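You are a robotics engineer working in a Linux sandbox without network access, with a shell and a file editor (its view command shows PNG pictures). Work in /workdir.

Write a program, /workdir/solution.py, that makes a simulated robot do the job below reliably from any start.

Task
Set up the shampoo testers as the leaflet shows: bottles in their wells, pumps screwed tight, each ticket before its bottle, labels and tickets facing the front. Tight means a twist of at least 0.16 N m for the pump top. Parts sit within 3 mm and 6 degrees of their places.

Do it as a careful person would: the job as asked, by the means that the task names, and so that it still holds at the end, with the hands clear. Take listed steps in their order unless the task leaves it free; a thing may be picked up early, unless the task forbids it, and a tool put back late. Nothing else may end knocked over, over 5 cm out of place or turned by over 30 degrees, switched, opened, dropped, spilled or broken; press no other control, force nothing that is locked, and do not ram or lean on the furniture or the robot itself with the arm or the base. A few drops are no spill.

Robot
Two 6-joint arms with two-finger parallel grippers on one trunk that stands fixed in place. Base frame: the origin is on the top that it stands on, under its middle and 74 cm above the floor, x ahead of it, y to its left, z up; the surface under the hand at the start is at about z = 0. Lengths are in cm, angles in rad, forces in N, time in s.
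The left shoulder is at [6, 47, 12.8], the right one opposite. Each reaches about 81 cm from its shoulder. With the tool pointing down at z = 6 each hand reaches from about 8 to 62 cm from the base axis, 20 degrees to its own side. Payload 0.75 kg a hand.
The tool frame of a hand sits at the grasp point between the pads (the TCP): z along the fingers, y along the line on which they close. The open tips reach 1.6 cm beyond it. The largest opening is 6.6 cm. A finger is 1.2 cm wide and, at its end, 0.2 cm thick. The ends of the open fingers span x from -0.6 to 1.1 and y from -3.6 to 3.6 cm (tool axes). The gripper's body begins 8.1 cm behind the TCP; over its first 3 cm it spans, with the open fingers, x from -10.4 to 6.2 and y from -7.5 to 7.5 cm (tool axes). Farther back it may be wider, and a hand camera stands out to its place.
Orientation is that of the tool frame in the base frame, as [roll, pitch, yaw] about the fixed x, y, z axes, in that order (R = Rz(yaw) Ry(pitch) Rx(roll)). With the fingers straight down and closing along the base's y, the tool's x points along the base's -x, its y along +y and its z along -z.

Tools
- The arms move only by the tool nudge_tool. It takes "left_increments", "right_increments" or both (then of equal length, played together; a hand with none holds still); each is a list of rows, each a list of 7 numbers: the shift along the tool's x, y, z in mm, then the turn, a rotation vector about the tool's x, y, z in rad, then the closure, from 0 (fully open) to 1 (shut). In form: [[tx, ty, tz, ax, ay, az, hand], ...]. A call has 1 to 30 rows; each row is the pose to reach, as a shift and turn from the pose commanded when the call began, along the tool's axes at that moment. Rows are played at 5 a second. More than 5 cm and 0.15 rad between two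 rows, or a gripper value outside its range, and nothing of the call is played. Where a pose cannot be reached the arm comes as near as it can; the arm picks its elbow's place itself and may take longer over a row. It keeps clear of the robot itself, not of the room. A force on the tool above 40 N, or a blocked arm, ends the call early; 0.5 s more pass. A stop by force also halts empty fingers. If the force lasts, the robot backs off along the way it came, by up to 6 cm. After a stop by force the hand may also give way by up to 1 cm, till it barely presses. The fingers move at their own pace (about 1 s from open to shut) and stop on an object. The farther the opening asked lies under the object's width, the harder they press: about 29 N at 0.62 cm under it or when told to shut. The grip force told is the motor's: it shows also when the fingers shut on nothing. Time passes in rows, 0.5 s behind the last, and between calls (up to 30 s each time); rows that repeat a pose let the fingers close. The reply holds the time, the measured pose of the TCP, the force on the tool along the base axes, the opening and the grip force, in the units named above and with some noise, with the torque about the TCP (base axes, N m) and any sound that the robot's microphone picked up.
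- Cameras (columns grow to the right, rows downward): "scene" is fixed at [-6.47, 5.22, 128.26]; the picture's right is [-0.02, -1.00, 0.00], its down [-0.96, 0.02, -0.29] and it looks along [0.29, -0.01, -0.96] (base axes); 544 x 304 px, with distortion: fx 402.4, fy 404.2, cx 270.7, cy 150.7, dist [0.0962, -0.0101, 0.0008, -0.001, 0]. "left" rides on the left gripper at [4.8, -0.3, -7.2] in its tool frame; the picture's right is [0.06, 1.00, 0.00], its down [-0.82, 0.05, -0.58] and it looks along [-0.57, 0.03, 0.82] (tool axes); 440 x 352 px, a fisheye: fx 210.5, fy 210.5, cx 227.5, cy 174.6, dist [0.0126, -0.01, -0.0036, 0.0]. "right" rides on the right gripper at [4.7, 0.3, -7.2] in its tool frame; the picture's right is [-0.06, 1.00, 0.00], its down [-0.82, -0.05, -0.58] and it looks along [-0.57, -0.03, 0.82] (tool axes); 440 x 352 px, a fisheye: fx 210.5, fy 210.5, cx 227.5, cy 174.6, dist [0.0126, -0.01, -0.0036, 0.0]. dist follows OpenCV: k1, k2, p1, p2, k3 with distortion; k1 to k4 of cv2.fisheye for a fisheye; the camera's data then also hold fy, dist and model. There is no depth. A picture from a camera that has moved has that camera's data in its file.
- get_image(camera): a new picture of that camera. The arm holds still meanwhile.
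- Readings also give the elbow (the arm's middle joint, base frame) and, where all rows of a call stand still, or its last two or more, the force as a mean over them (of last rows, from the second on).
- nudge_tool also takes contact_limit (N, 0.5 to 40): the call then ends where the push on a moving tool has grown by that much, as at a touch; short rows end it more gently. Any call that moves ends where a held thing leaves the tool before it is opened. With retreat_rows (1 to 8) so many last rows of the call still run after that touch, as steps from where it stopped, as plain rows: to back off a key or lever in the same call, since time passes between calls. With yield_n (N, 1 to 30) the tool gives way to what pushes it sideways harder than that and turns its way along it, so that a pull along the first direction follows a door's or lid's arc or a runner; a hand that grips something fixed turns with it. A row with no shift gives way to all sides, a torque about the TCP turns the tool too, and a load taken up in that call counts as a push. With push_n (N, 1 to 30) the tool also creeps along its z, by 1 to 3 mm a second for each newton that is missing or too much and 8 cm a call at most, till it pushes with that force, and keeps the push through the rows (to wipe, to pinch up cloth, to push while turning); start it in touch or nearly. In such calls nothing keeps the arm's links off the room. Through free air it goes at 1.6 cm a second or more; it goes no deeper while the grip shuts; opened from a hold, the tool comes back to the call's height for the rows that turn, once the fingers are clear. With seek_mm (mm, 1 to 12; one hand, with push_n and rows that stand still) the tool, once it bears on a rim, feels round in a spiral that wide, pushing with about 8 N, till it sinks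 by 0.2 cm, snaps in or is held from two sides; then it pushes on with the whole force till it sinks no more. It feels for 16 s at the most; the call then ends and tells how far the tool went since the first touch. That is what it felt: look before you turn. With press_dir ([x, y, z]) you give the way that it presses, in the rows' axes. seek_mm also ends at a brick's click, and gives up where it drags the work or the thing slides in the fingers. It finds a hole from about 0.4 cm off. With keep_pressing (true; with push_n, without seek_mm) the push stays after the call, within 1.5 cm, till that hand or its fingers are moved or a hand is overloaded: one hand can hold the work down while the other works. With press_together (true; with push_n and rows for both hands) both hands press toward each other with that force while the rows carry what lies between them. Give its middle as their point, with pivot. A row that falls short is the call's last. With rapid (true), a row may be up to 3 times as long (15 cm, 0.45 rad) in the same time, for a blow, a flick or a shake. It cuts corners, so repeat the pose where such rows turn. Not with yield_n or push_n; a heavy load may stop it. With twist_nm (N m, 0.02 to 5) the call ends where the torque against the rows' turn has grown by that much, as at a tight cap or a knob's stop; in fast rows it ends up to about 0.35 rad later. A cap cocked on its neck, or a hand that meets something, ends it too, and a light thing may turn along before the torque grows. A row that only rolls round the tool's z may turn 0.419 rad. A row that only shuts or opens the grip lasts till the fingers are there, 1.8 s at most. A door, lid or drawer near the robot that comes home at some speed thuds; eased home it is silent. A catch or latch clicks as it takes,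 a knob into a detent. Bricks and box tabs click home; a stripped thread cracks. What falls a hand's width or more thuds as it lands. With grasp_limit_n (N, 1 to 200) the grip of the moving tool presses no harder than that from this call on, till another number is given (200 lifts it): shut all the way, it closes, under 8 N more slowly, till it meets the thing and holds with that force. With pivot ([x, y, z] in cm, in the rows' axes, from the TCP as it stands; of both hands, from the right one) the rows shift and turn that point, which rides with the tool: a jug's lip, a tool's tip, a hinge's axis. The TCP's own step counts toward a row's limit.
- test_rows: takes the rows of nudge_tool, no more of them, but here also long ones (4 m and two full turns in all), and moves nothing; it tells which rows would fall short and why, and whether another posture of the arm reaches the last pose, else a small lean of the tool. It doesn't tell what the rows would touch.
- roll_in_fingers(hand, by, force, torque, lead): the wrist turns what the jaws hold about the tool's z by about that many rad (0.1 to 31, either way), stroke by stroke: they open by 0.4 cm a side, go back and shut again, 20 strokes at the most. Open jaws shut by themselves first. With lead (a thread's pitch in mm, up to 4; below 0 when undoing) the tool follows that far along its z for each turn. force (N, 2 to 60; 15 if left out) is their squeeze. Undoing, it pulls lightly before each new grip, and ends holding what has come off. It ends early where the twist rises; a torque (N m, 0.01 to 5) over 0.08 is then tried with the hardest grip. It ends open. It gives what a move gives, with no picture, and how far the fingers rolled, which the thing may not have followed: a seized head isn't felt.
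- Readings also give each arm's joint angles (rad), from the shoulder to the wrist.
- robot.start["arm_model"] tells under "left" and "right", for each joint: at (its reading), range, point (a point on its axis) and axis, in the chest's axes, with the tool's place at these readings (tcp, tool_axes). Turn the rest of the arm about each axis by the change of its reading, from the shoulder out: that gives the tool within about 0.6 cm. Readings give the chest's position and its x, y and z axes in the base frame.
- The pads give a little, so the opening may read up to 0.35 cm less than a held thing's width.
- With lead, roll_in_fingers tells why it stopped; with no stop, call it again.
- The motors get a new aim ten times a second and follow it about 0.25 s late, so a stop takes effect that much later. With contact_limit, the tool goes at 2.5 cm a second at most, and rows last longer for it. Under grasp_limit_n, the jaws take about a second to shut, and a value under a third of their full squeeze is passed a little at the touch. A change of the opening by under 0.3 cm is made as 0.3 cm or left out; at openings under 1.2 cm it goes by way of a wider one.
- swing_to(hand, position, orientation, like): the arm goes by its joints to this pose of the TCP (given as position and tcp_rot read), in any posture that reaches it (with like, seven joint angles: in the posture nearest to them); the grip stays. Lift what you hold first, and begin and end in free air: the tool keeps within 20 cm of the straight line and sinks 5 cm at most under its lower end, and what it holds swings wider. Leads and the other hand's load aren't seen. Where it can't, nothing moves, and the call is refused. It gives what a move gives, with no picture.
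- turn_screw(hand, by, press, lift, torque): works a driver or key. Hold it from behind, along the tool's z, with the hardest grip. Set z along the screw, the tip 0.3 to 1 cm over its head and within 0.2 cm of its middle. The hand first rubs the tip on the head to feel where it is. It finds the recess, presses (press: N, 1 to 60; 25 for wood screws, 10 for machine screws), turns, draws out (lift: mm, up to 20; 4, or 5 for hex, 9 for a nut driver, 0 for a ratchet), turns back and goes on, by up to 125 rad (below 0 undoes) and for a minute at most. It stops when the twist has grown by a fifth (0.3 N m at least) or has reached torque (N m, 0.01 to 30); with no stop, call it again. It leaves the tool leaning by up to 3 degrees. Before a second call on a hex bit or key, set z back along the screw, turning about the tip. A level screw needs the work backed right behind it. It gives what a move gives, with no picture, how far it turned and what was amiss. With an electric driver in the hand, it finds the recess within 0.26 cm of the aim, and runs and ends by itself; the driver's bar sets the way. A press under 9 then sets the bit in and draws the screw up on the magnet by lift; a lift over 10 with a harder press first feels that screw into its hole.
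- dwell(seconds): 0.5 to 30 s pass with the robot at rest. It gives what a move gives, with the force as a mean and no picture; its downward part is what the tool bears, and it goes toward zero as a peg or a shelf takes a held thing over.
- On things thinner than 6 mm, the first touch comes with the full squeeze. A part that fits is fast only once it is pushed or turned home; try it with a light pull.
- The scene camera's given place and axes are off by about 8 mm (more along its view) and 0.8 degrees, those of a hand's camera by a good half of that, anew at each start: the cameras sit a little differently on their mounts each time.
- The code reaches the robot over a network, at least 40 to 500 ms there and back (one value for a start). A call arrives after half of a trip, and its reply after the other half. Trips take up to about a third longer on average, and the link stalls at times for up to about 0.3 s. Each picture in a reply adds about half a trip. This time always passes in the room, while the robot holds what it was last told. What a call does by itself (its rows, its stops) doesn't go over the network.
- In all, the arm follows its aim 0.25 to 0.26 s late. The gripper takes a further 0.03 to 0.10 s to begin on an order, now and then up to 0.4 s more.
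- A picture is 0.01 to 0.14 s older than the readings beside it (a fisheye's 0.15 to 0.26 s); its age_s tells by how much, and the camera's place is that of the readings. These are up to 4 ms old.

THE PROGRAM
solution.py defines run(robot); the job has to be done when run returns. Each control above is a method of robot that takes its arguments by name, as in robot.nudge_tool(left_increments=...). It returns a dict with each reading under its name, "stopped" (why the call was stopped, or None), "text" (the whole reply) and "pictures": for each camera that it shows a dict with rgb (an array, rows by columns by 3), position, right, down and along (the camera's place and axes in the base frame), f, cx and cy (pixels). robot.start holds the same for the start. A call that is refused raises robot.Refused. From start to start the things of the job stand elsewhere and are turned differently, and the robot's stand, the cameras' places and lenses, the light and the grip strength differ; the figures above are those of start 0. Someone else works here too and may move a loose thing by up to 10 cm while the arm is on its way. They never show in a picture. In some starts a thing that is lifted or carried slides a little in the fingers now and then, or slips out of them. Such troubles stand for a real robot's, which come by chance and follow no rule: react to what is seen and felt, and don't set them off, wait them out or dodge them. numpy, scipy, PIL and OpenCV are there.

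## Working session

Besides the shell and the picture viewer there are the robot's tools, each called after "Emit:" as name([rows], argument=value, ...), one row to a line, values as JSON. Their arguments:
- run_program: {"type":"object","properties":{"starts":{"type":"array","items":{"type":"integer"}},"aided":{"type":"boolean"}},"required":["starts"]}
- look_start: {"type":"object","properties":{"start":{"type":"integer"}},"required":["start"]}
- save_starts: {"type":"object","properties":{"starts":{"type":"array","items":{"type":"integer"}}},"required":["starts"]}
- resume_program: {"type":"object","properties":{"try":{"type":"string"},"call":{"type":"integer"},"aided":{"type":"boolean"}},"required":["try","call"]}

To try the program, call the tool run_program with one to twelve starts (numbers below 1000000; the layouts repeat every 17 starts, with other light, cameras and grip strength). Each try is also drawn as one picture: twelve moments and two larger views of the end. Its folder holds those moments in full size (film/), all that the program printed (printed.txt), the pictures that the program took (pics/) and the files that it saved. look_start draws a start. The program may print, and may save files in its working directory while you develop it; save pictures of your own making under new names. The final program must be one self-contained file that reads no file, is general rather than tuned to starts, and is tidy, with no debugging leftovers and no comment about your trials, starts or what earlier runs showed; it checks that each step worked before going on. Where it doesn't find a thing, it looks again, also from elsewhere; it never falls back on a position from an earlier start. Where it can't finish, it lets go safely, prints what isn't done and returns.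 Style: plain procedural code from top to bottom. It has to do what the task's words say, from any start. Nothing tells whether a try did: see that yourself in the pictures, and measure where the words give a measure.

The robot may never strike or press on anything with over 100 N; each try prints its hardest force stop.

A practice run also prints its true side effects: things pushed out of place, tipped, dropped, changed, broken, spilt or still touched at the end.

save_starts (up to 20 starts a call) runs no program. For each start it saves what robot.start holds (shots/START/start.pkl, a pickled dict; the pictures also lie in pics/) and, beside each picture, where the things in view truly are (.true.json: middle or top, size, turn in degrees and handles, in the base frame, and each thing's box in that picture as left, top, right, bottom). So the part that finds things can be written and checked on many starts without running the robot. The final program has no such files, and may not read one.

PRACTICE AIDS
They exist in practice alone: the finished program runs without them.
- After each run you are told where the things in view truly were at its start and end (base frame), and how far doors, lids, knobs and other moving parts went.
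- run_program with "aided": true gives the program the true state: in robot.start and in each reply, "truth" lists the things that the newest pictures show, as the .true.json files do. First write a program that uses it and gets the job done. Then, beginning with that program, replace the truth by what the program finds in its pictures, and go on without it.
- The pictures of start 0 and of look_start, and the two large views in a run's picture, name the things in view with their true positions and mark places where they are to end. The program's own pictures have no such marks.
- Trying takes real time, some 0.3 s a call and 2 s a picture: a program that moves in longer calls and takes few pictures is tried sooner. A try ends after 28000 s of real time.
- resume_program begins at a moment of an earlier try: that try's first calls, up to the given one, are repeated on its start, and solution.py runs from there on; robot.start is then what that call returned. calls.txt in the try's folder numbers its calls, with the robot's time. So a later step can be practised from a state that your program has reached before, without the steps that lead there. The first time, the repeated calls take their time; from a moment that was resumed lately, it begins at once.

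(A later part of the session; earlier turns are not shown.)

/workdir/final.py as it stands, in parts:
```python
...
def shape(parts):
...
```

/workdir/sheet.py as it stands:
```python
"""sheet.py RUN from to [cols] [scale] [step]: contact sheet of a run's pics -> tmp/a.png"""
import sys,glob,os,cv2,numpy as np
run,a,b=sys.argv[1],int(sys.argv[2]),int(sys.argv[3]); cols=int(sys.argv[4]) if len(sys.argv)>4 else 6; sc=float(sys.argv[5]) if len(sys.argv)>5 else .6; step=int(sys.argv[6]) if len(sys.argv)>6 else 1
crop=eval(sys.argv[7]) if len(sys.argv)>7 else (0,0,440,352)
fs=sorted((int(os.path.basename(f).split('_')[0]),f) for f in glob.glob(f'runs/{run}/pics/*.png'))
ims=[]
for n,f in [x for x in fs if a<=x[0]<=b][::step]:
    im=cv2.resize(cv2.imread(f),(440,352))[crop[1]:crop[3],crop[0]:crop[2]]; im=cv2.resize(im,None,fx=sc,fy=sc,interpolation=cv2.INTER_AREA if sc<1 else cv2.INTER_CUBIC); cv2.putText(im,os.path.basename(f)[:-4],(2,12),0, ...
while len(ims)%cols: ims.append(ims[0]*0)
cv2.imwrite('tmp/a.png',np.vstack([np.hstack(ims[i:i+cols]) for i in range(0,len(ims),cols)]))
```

View /workdir/tmp/s221.png

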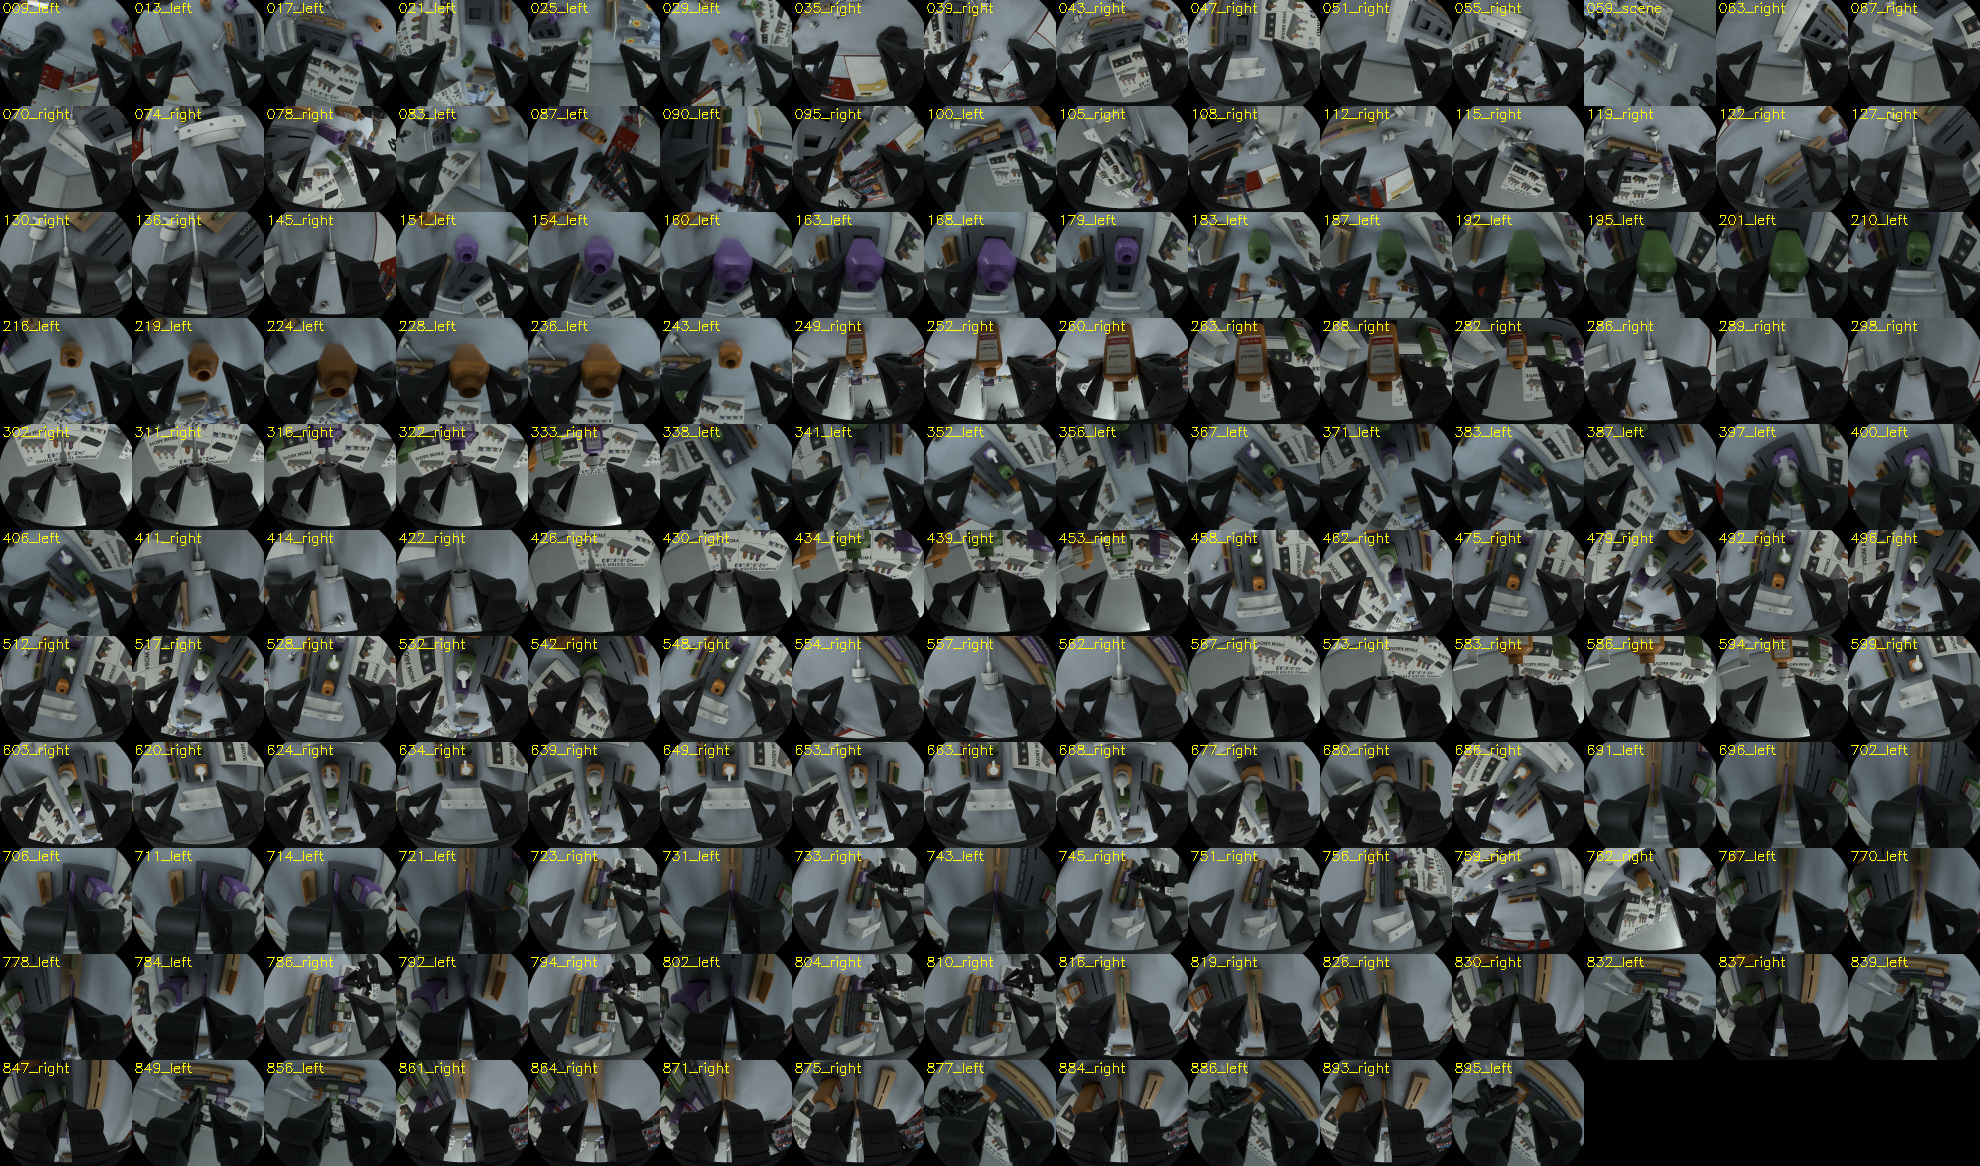

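View /workdir/tmp/s216.png

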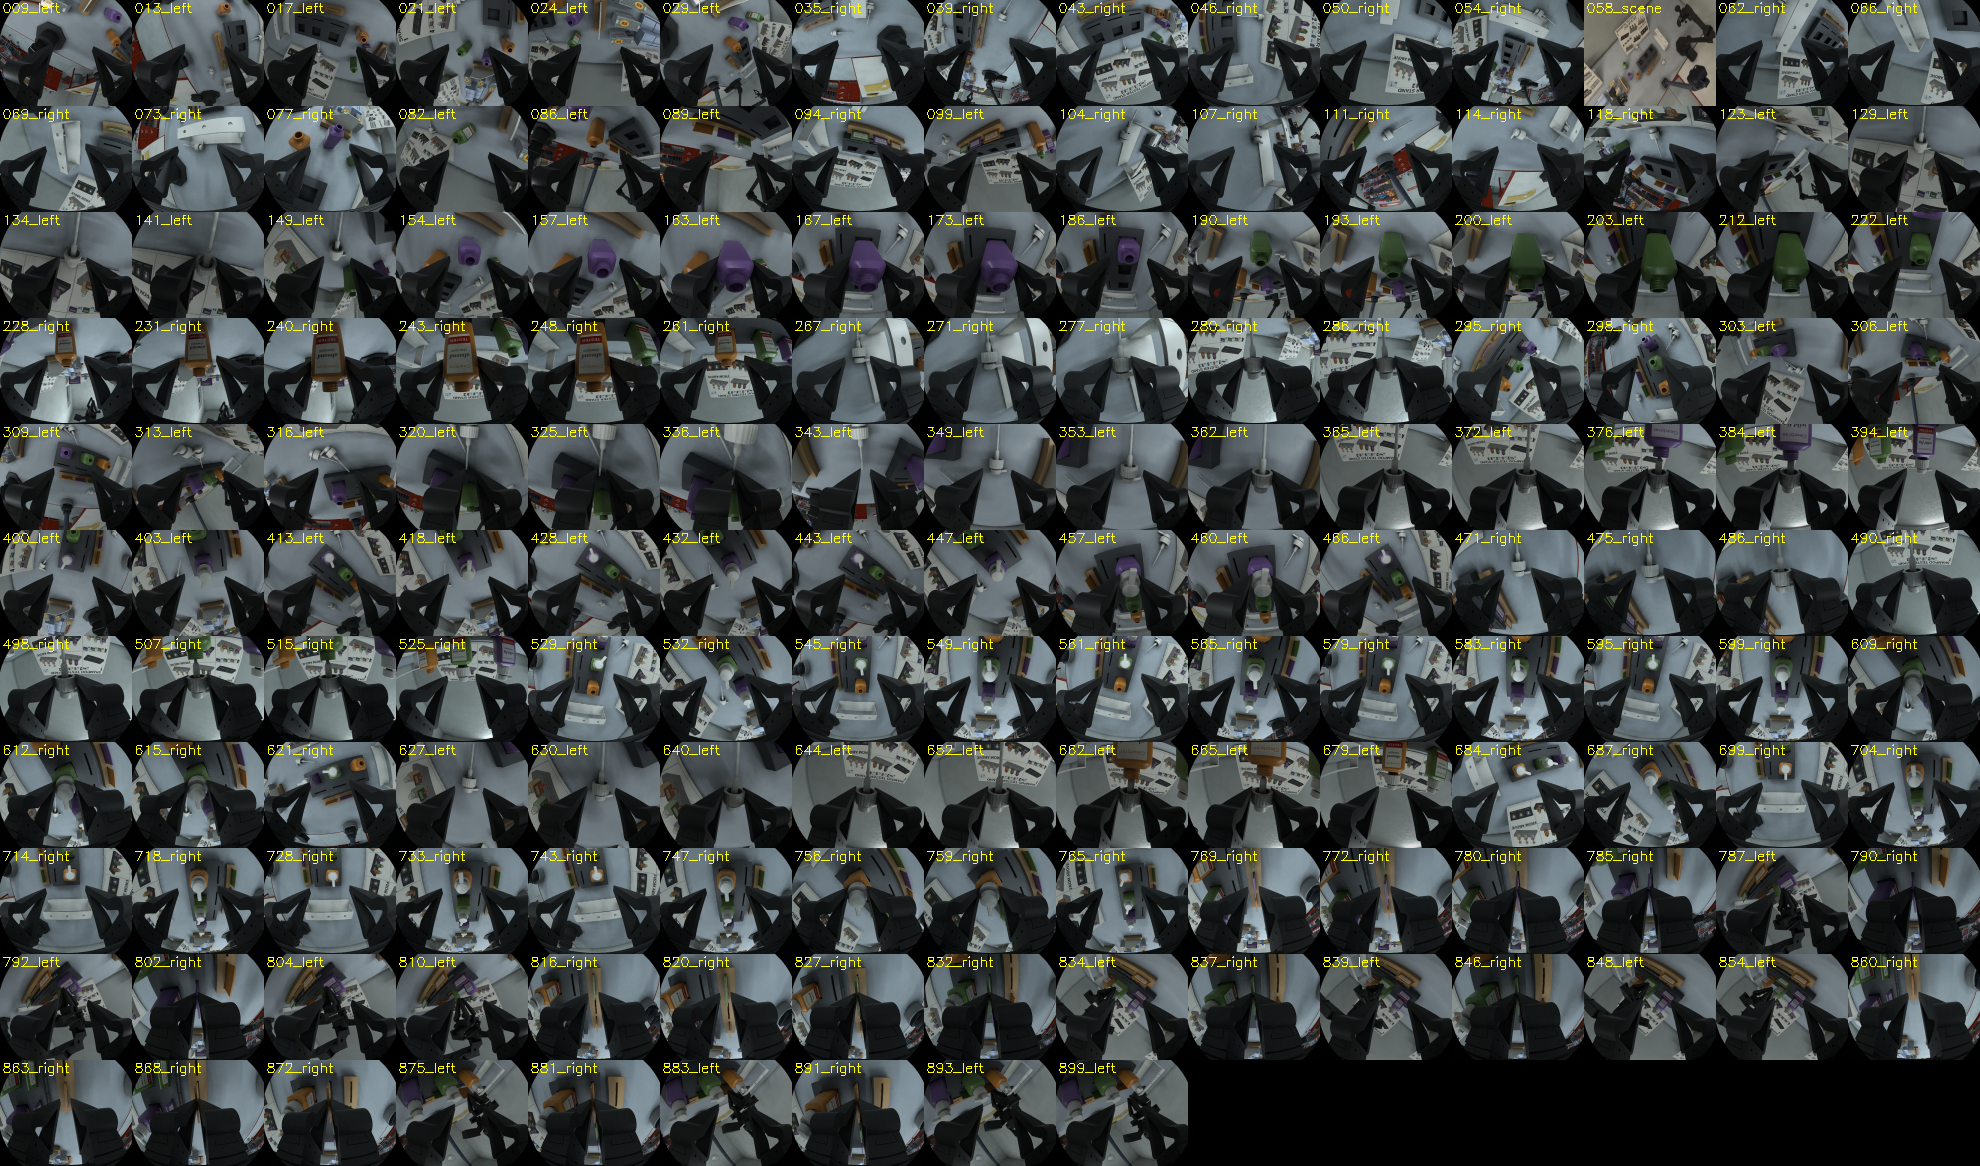

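```bash
cd /workdir && python sheet.py 070_start216 277 350 5 .7 && cp tmp/a.png tmp/s216.png && python sheet.py 070_start221 702 812 7 .6 && cp tmp/a.png tmp/s221.png
python - <<'E'
import glob,os
for d in sorted(glob.glob('runs/069_*')+glob.glob('runs/070_*')):
    fs=sorted((int(os.path.basename(f).split('_')[0]),os.path.basename(f).split('_')[1][0]) for f in glob.glob(d+'/pics/*.png'))
    print(d[-3:],len(fs),''.join(s for n,s in fs[3:]))
E
```

```text
205 155 llllllrrrrrrsrrrrrlllllllrrrrrllllllllllllllllllrrrrrrrrrrrrrrrrrrrrrrrrrrrrrrrrrllllllllllllllllllllllllllllllllllllrlrlrrllllrlrlrrllllrlrlrrrrrrrlrll
206 167 llllllrrrrrrsrrrrllllllrrrrrlrrrrllllllllllllllllllrrrrrrrrllllllllllllllllllllllllllllllllrrrrrrrrrrrrrrrrrrrrrllllrlrlrrlllllllllllllllllrlrlrrllllrlrlrrllllllllr
207 161 llllllrrrrrrsrrrrrlllrlllrrrrrllllllllllllllllllllllllllrrrrrrrrllllllllllllllllllllllllllllllllllrrrrrrrrrrrrrrrrrrrrrllllrlrlrrrrrrlrlrllllllrlrlrrlllllrllr
208 152 llllllrrrrrrsrrrrrllrrlllllrrrrrrlllllllllllllllllllllllllllllllllllllrrrrrrrrlllllllllllllrrrrrrrrrrrrrrrrrrrrrrlllllllllllrlrlrrllllrlrlrrllllllllr
209 160 llllllrrrrrrsrrrrrllllllrrrrrrllllllllllllllllllrrrrrrrrlllllllllllllrrrrrrrrllllllllllllllllrrrrrrrrrrrrrrrrrrrrrrrrrllllrlrlrrllllrlrlrrrrrrlrlrllllllllllr
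210 161 llllllrrrrrrsllllllrrrrrrsrrrrllllllrrrrrrllllllllllllllllllrrrrrrrrrrrrlllllllllllrrrrrrrrllllllllllllrrrrrrrrllllllllllllllllllllllrlrlrrrrrrlrlrlllllllllll
211 149 llllllrrrrrrsrrrrllllllllrrrllrrrrrllllllllllllllllllllllllllllllllllllllllllllllllllllllllrrrrrrrrlllllllllllllllrlrlrrlllllllllllrlrlrrlllllllll
212 152 llllllrrrrrrsrrrrllllllrrrrlllrrrrrrrrllllllllllllllllllrrrrrrrrlllllllllllrrrrrrrrlllllllllllrrrrrrrrllllllllllllllllllllllrlrlrrrrrrlrlrlllllllllll
213 155 llllllrrrrrrsrrrrllllllllllllrrrrrrllllllllllllllllllrrrrllllllllllllllllllllllllllllllllllllllrrrrrrrrllllllllllllllllllllllllrlrlrrllllrlrlrrlllllllll
214 168 llllllrrrrrrsrrrrllllllllrrrrllrrrrrrrrllllllrrrrlllllllllllllllllllllllllllllllllllllllrrrrrrrrllllllllllllllllllllllllllllllllllrlrlrrllllrlrlrrllllrlrlrrlllllllll
215 147 llllllrrrrrrsrrrrllllllrrrrlrllllllllllllllllllrrrrrrrrrrrrlllllllllllrrrrrrrrlllllllllllrrrrrrrrllllllllllllllllllllllrlrlrrllllrlrlrrlllllllll
216 171 llllllrrrrrrsrrrrrlllrlrrrrrlllllllllllllllllrrrrrrrrrrrrrllllllllllllllllllllllllllllrrrrrrrrrrrrrrrrrrrrrrllllllllrrrrrrrrrrrrrrrrrlrlrllrrrrlrlrllrrrrlrlrlllllllrlrr
217 154 llllllrrrrrrsrrrrllllrllrrlrrrrrrrrrrllllllllllllllllllllllllrrrrrrrrlllllllllllrrrrrrrrlllllllllllrrrrrrrrlllllllllllllllllllllllllrrrrlrlrllrrrrrrlll
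218 152 llllllrrrrrrsrrrrrllllllrrrrrrrrrllllllllllllrrrrrrrrrrrrrrlllllllllllrrrrrrrrrrrrrrrrrrrrrrrrrrrrrrrrrrrrrrrrllllrlrlrrrrrrlrlrllrrrrlrlrllrrrrrrlrr
219 157 llllllrrrrrrsrrrrrrllrlrrrlrrllllllllllllrrrrrrrrrrrrrrlllllllllllllllllllllllllrrrrrrrrrrrrrrrrrrrrrrrrrrrrrrrrrrrllllrlrlrrllllrlrlrrrrrrlrlrlllllllrlrr
220 155 llllllrrrrrrsrrrrllllllllllrrrrrrllllllllllllllllllllllllllllllllllllllllllllllllllllllllllllllllrrrrrrrrllllllllllllllllllllllrlrlrrllllrlrlrrlllllllll
221 180 llllllrrrrrrsrrrrrlllrlrrrrrrrrrrllllllllllllllllllrrrrrrrrrrrrrrlllllllllllrrrrrrrrrrrrrrrrrrrrrrrrrrrrrrrrrrrrrrrrrlllllllrlrlrrrrrllllrlrlrrrrrrlrlrllrrrrlrlrllrrrrrrlrrrrrrr
```

View /workdir/tmp/s216.png

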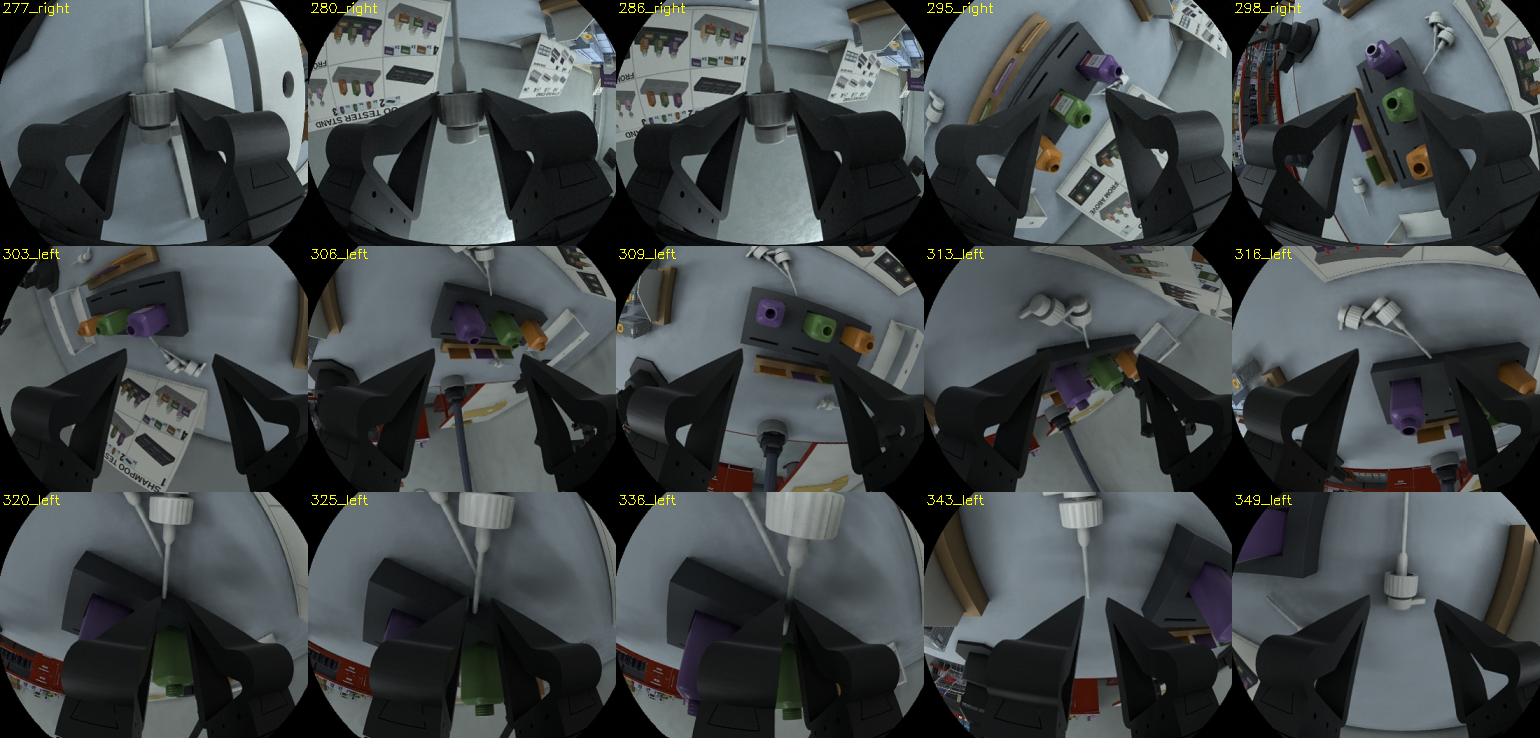

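View /workdir/tmp/s221.png

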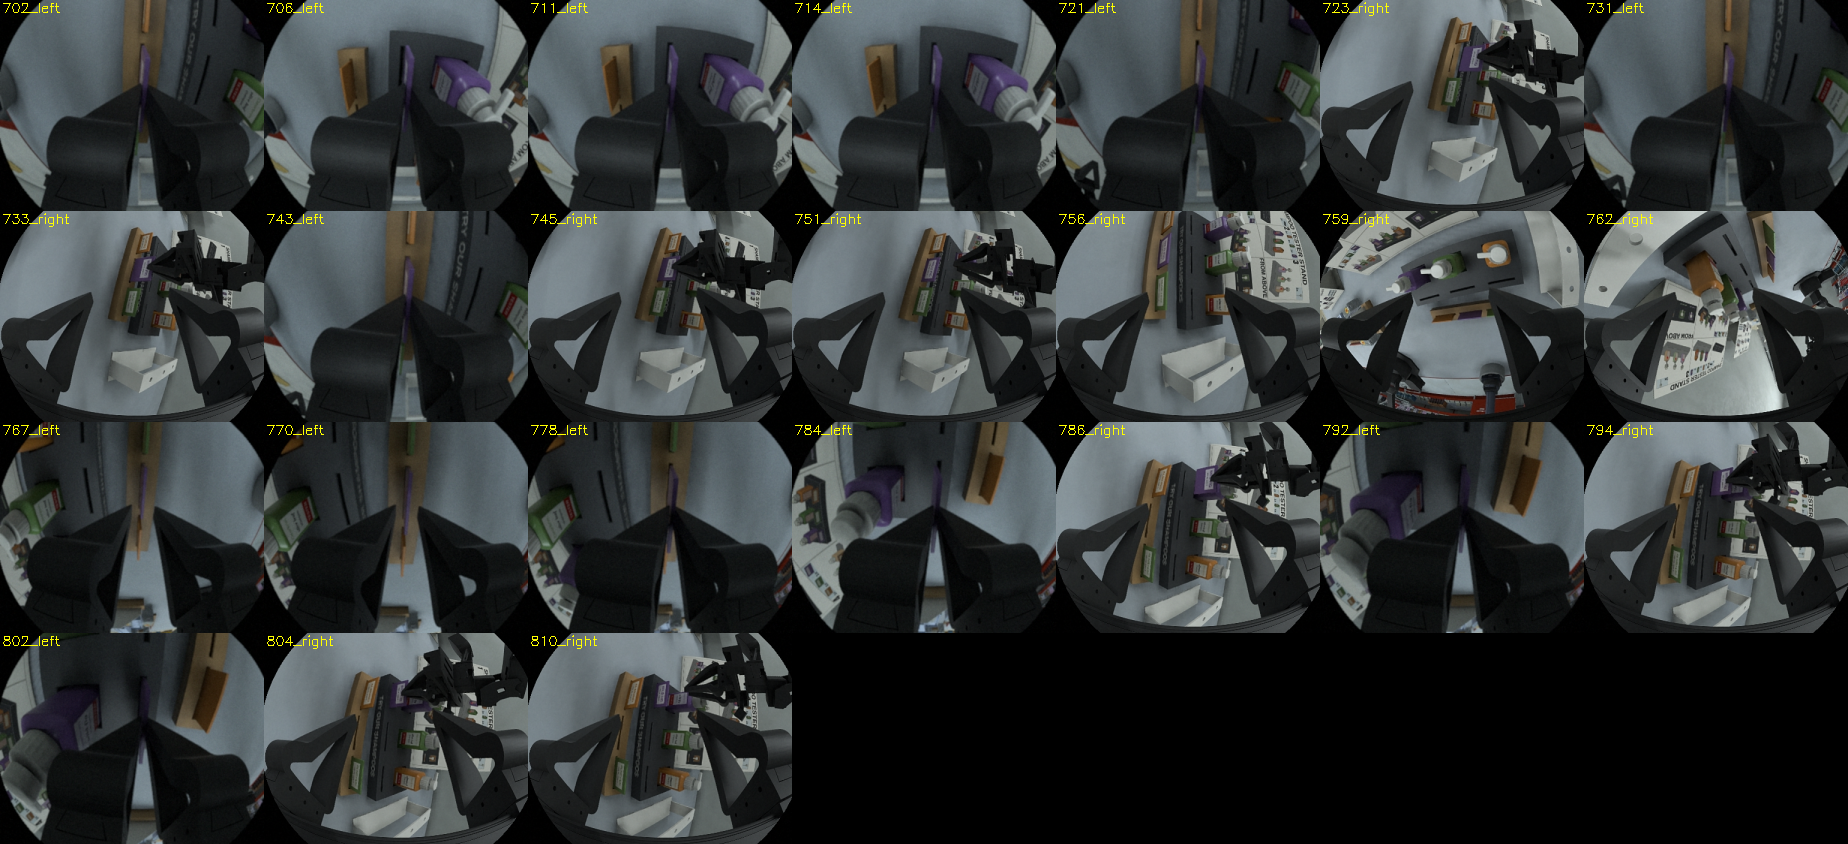

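```bash
cd /workdir && python - <<'E'
import glob,os,json
import numpy as np
for d in sorted(glob.glob('runs/069_*')+glob.glob('runs/070_*')):
    fs=sorted((int(os.path.basename(f).split('_')[0]),os.path.basename(f).split('_')[1][0]) for f in glob.glob(d+'/pics/*.png'))[3:]
    runs=[];cur=[fs[0][0]]
    for (a,_),(b,_) in zip(fs,fs[1:]):
        if b-a<=6: cur.append(b)
        else: runs.append(cur);cur=[b]
    runs.append(cur)
    print(d[-3:],[(r[0],r[-1],len(r)) for r in runs[:-1] if len(r)>=7 and r[0]>120])
E
```

```text
205 [(241, 277, 8), (410, 435, 7), (657, 689, 10), (741, 768, 8)]
206 [(665, 704, 10), (714, 749, 9), (772, 795, 7), (831, 867, 10)]
207 [(184, 220, 11), (408, 441, 8), (653, 682, 8), (761, 788, 8), (807, 836, 9)]
208 [(248, 280, 8), (676, 703, 7), (735, 766, 8)]
209 [(702, 761, 15), (784, 808, 7)]
210 [(410, 436, 7), (660, 685, 7), (692, 730, 10)]
211 [(502, 538, 9), (624, 659, 10), (667, 731, 17)]
212 [(621, 668, 12), (675, 723, 13)]
213 [(278, 311, 8), (642, 672, 8)]
214 [(174, 206, 9), (452, 480, 7), (707, 773, 18), (780, 808, 8)]
215 [(625, 692, 17), (718, 737, 7)]
216 [(295, 325, 9), (846, 883, 10)]
217 [(552, 580, 7), (678, 708, 8)]
218 [(244, 275, 7), (692, 719, 8), (735, 769, 10)]
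219 [(412, 441, 8), (722, 756, 10)]
220 [(274, 307, 8), (410, 439, 8), (635, 691, 15)]
221 [(542, 573, 7), (677, 714, 9), (743, 770, 8), (893, 948, 15)]
```

```bash
cd /workdir && python - <<'E'
import subprocess,cv2,numpy as np,glob
runs=[d[5:] for d in sorted(glob.glob('runs/069_*')+glob.glob('runs/070_*')) if d[-3:] not in('216','221')]
for k in range(5):
    ims=[]
    for r in runs[3*k:3*k+3]:
        subprocess.run(['python','sheet.py',r,'115','2000','20','.22']); im=cv2.imread('tmp/a.png')
        bar=np.zeros((18,im.shape[1],3),np.uint8); cv2.putText(bar,r,(2,14),0,.55,(255,255,255),1); ims+=[bar,im]
    cv2.imwrite(f'tmp/all{k}.png',np.vstack(ims))
E
```

```text
(no output)
```

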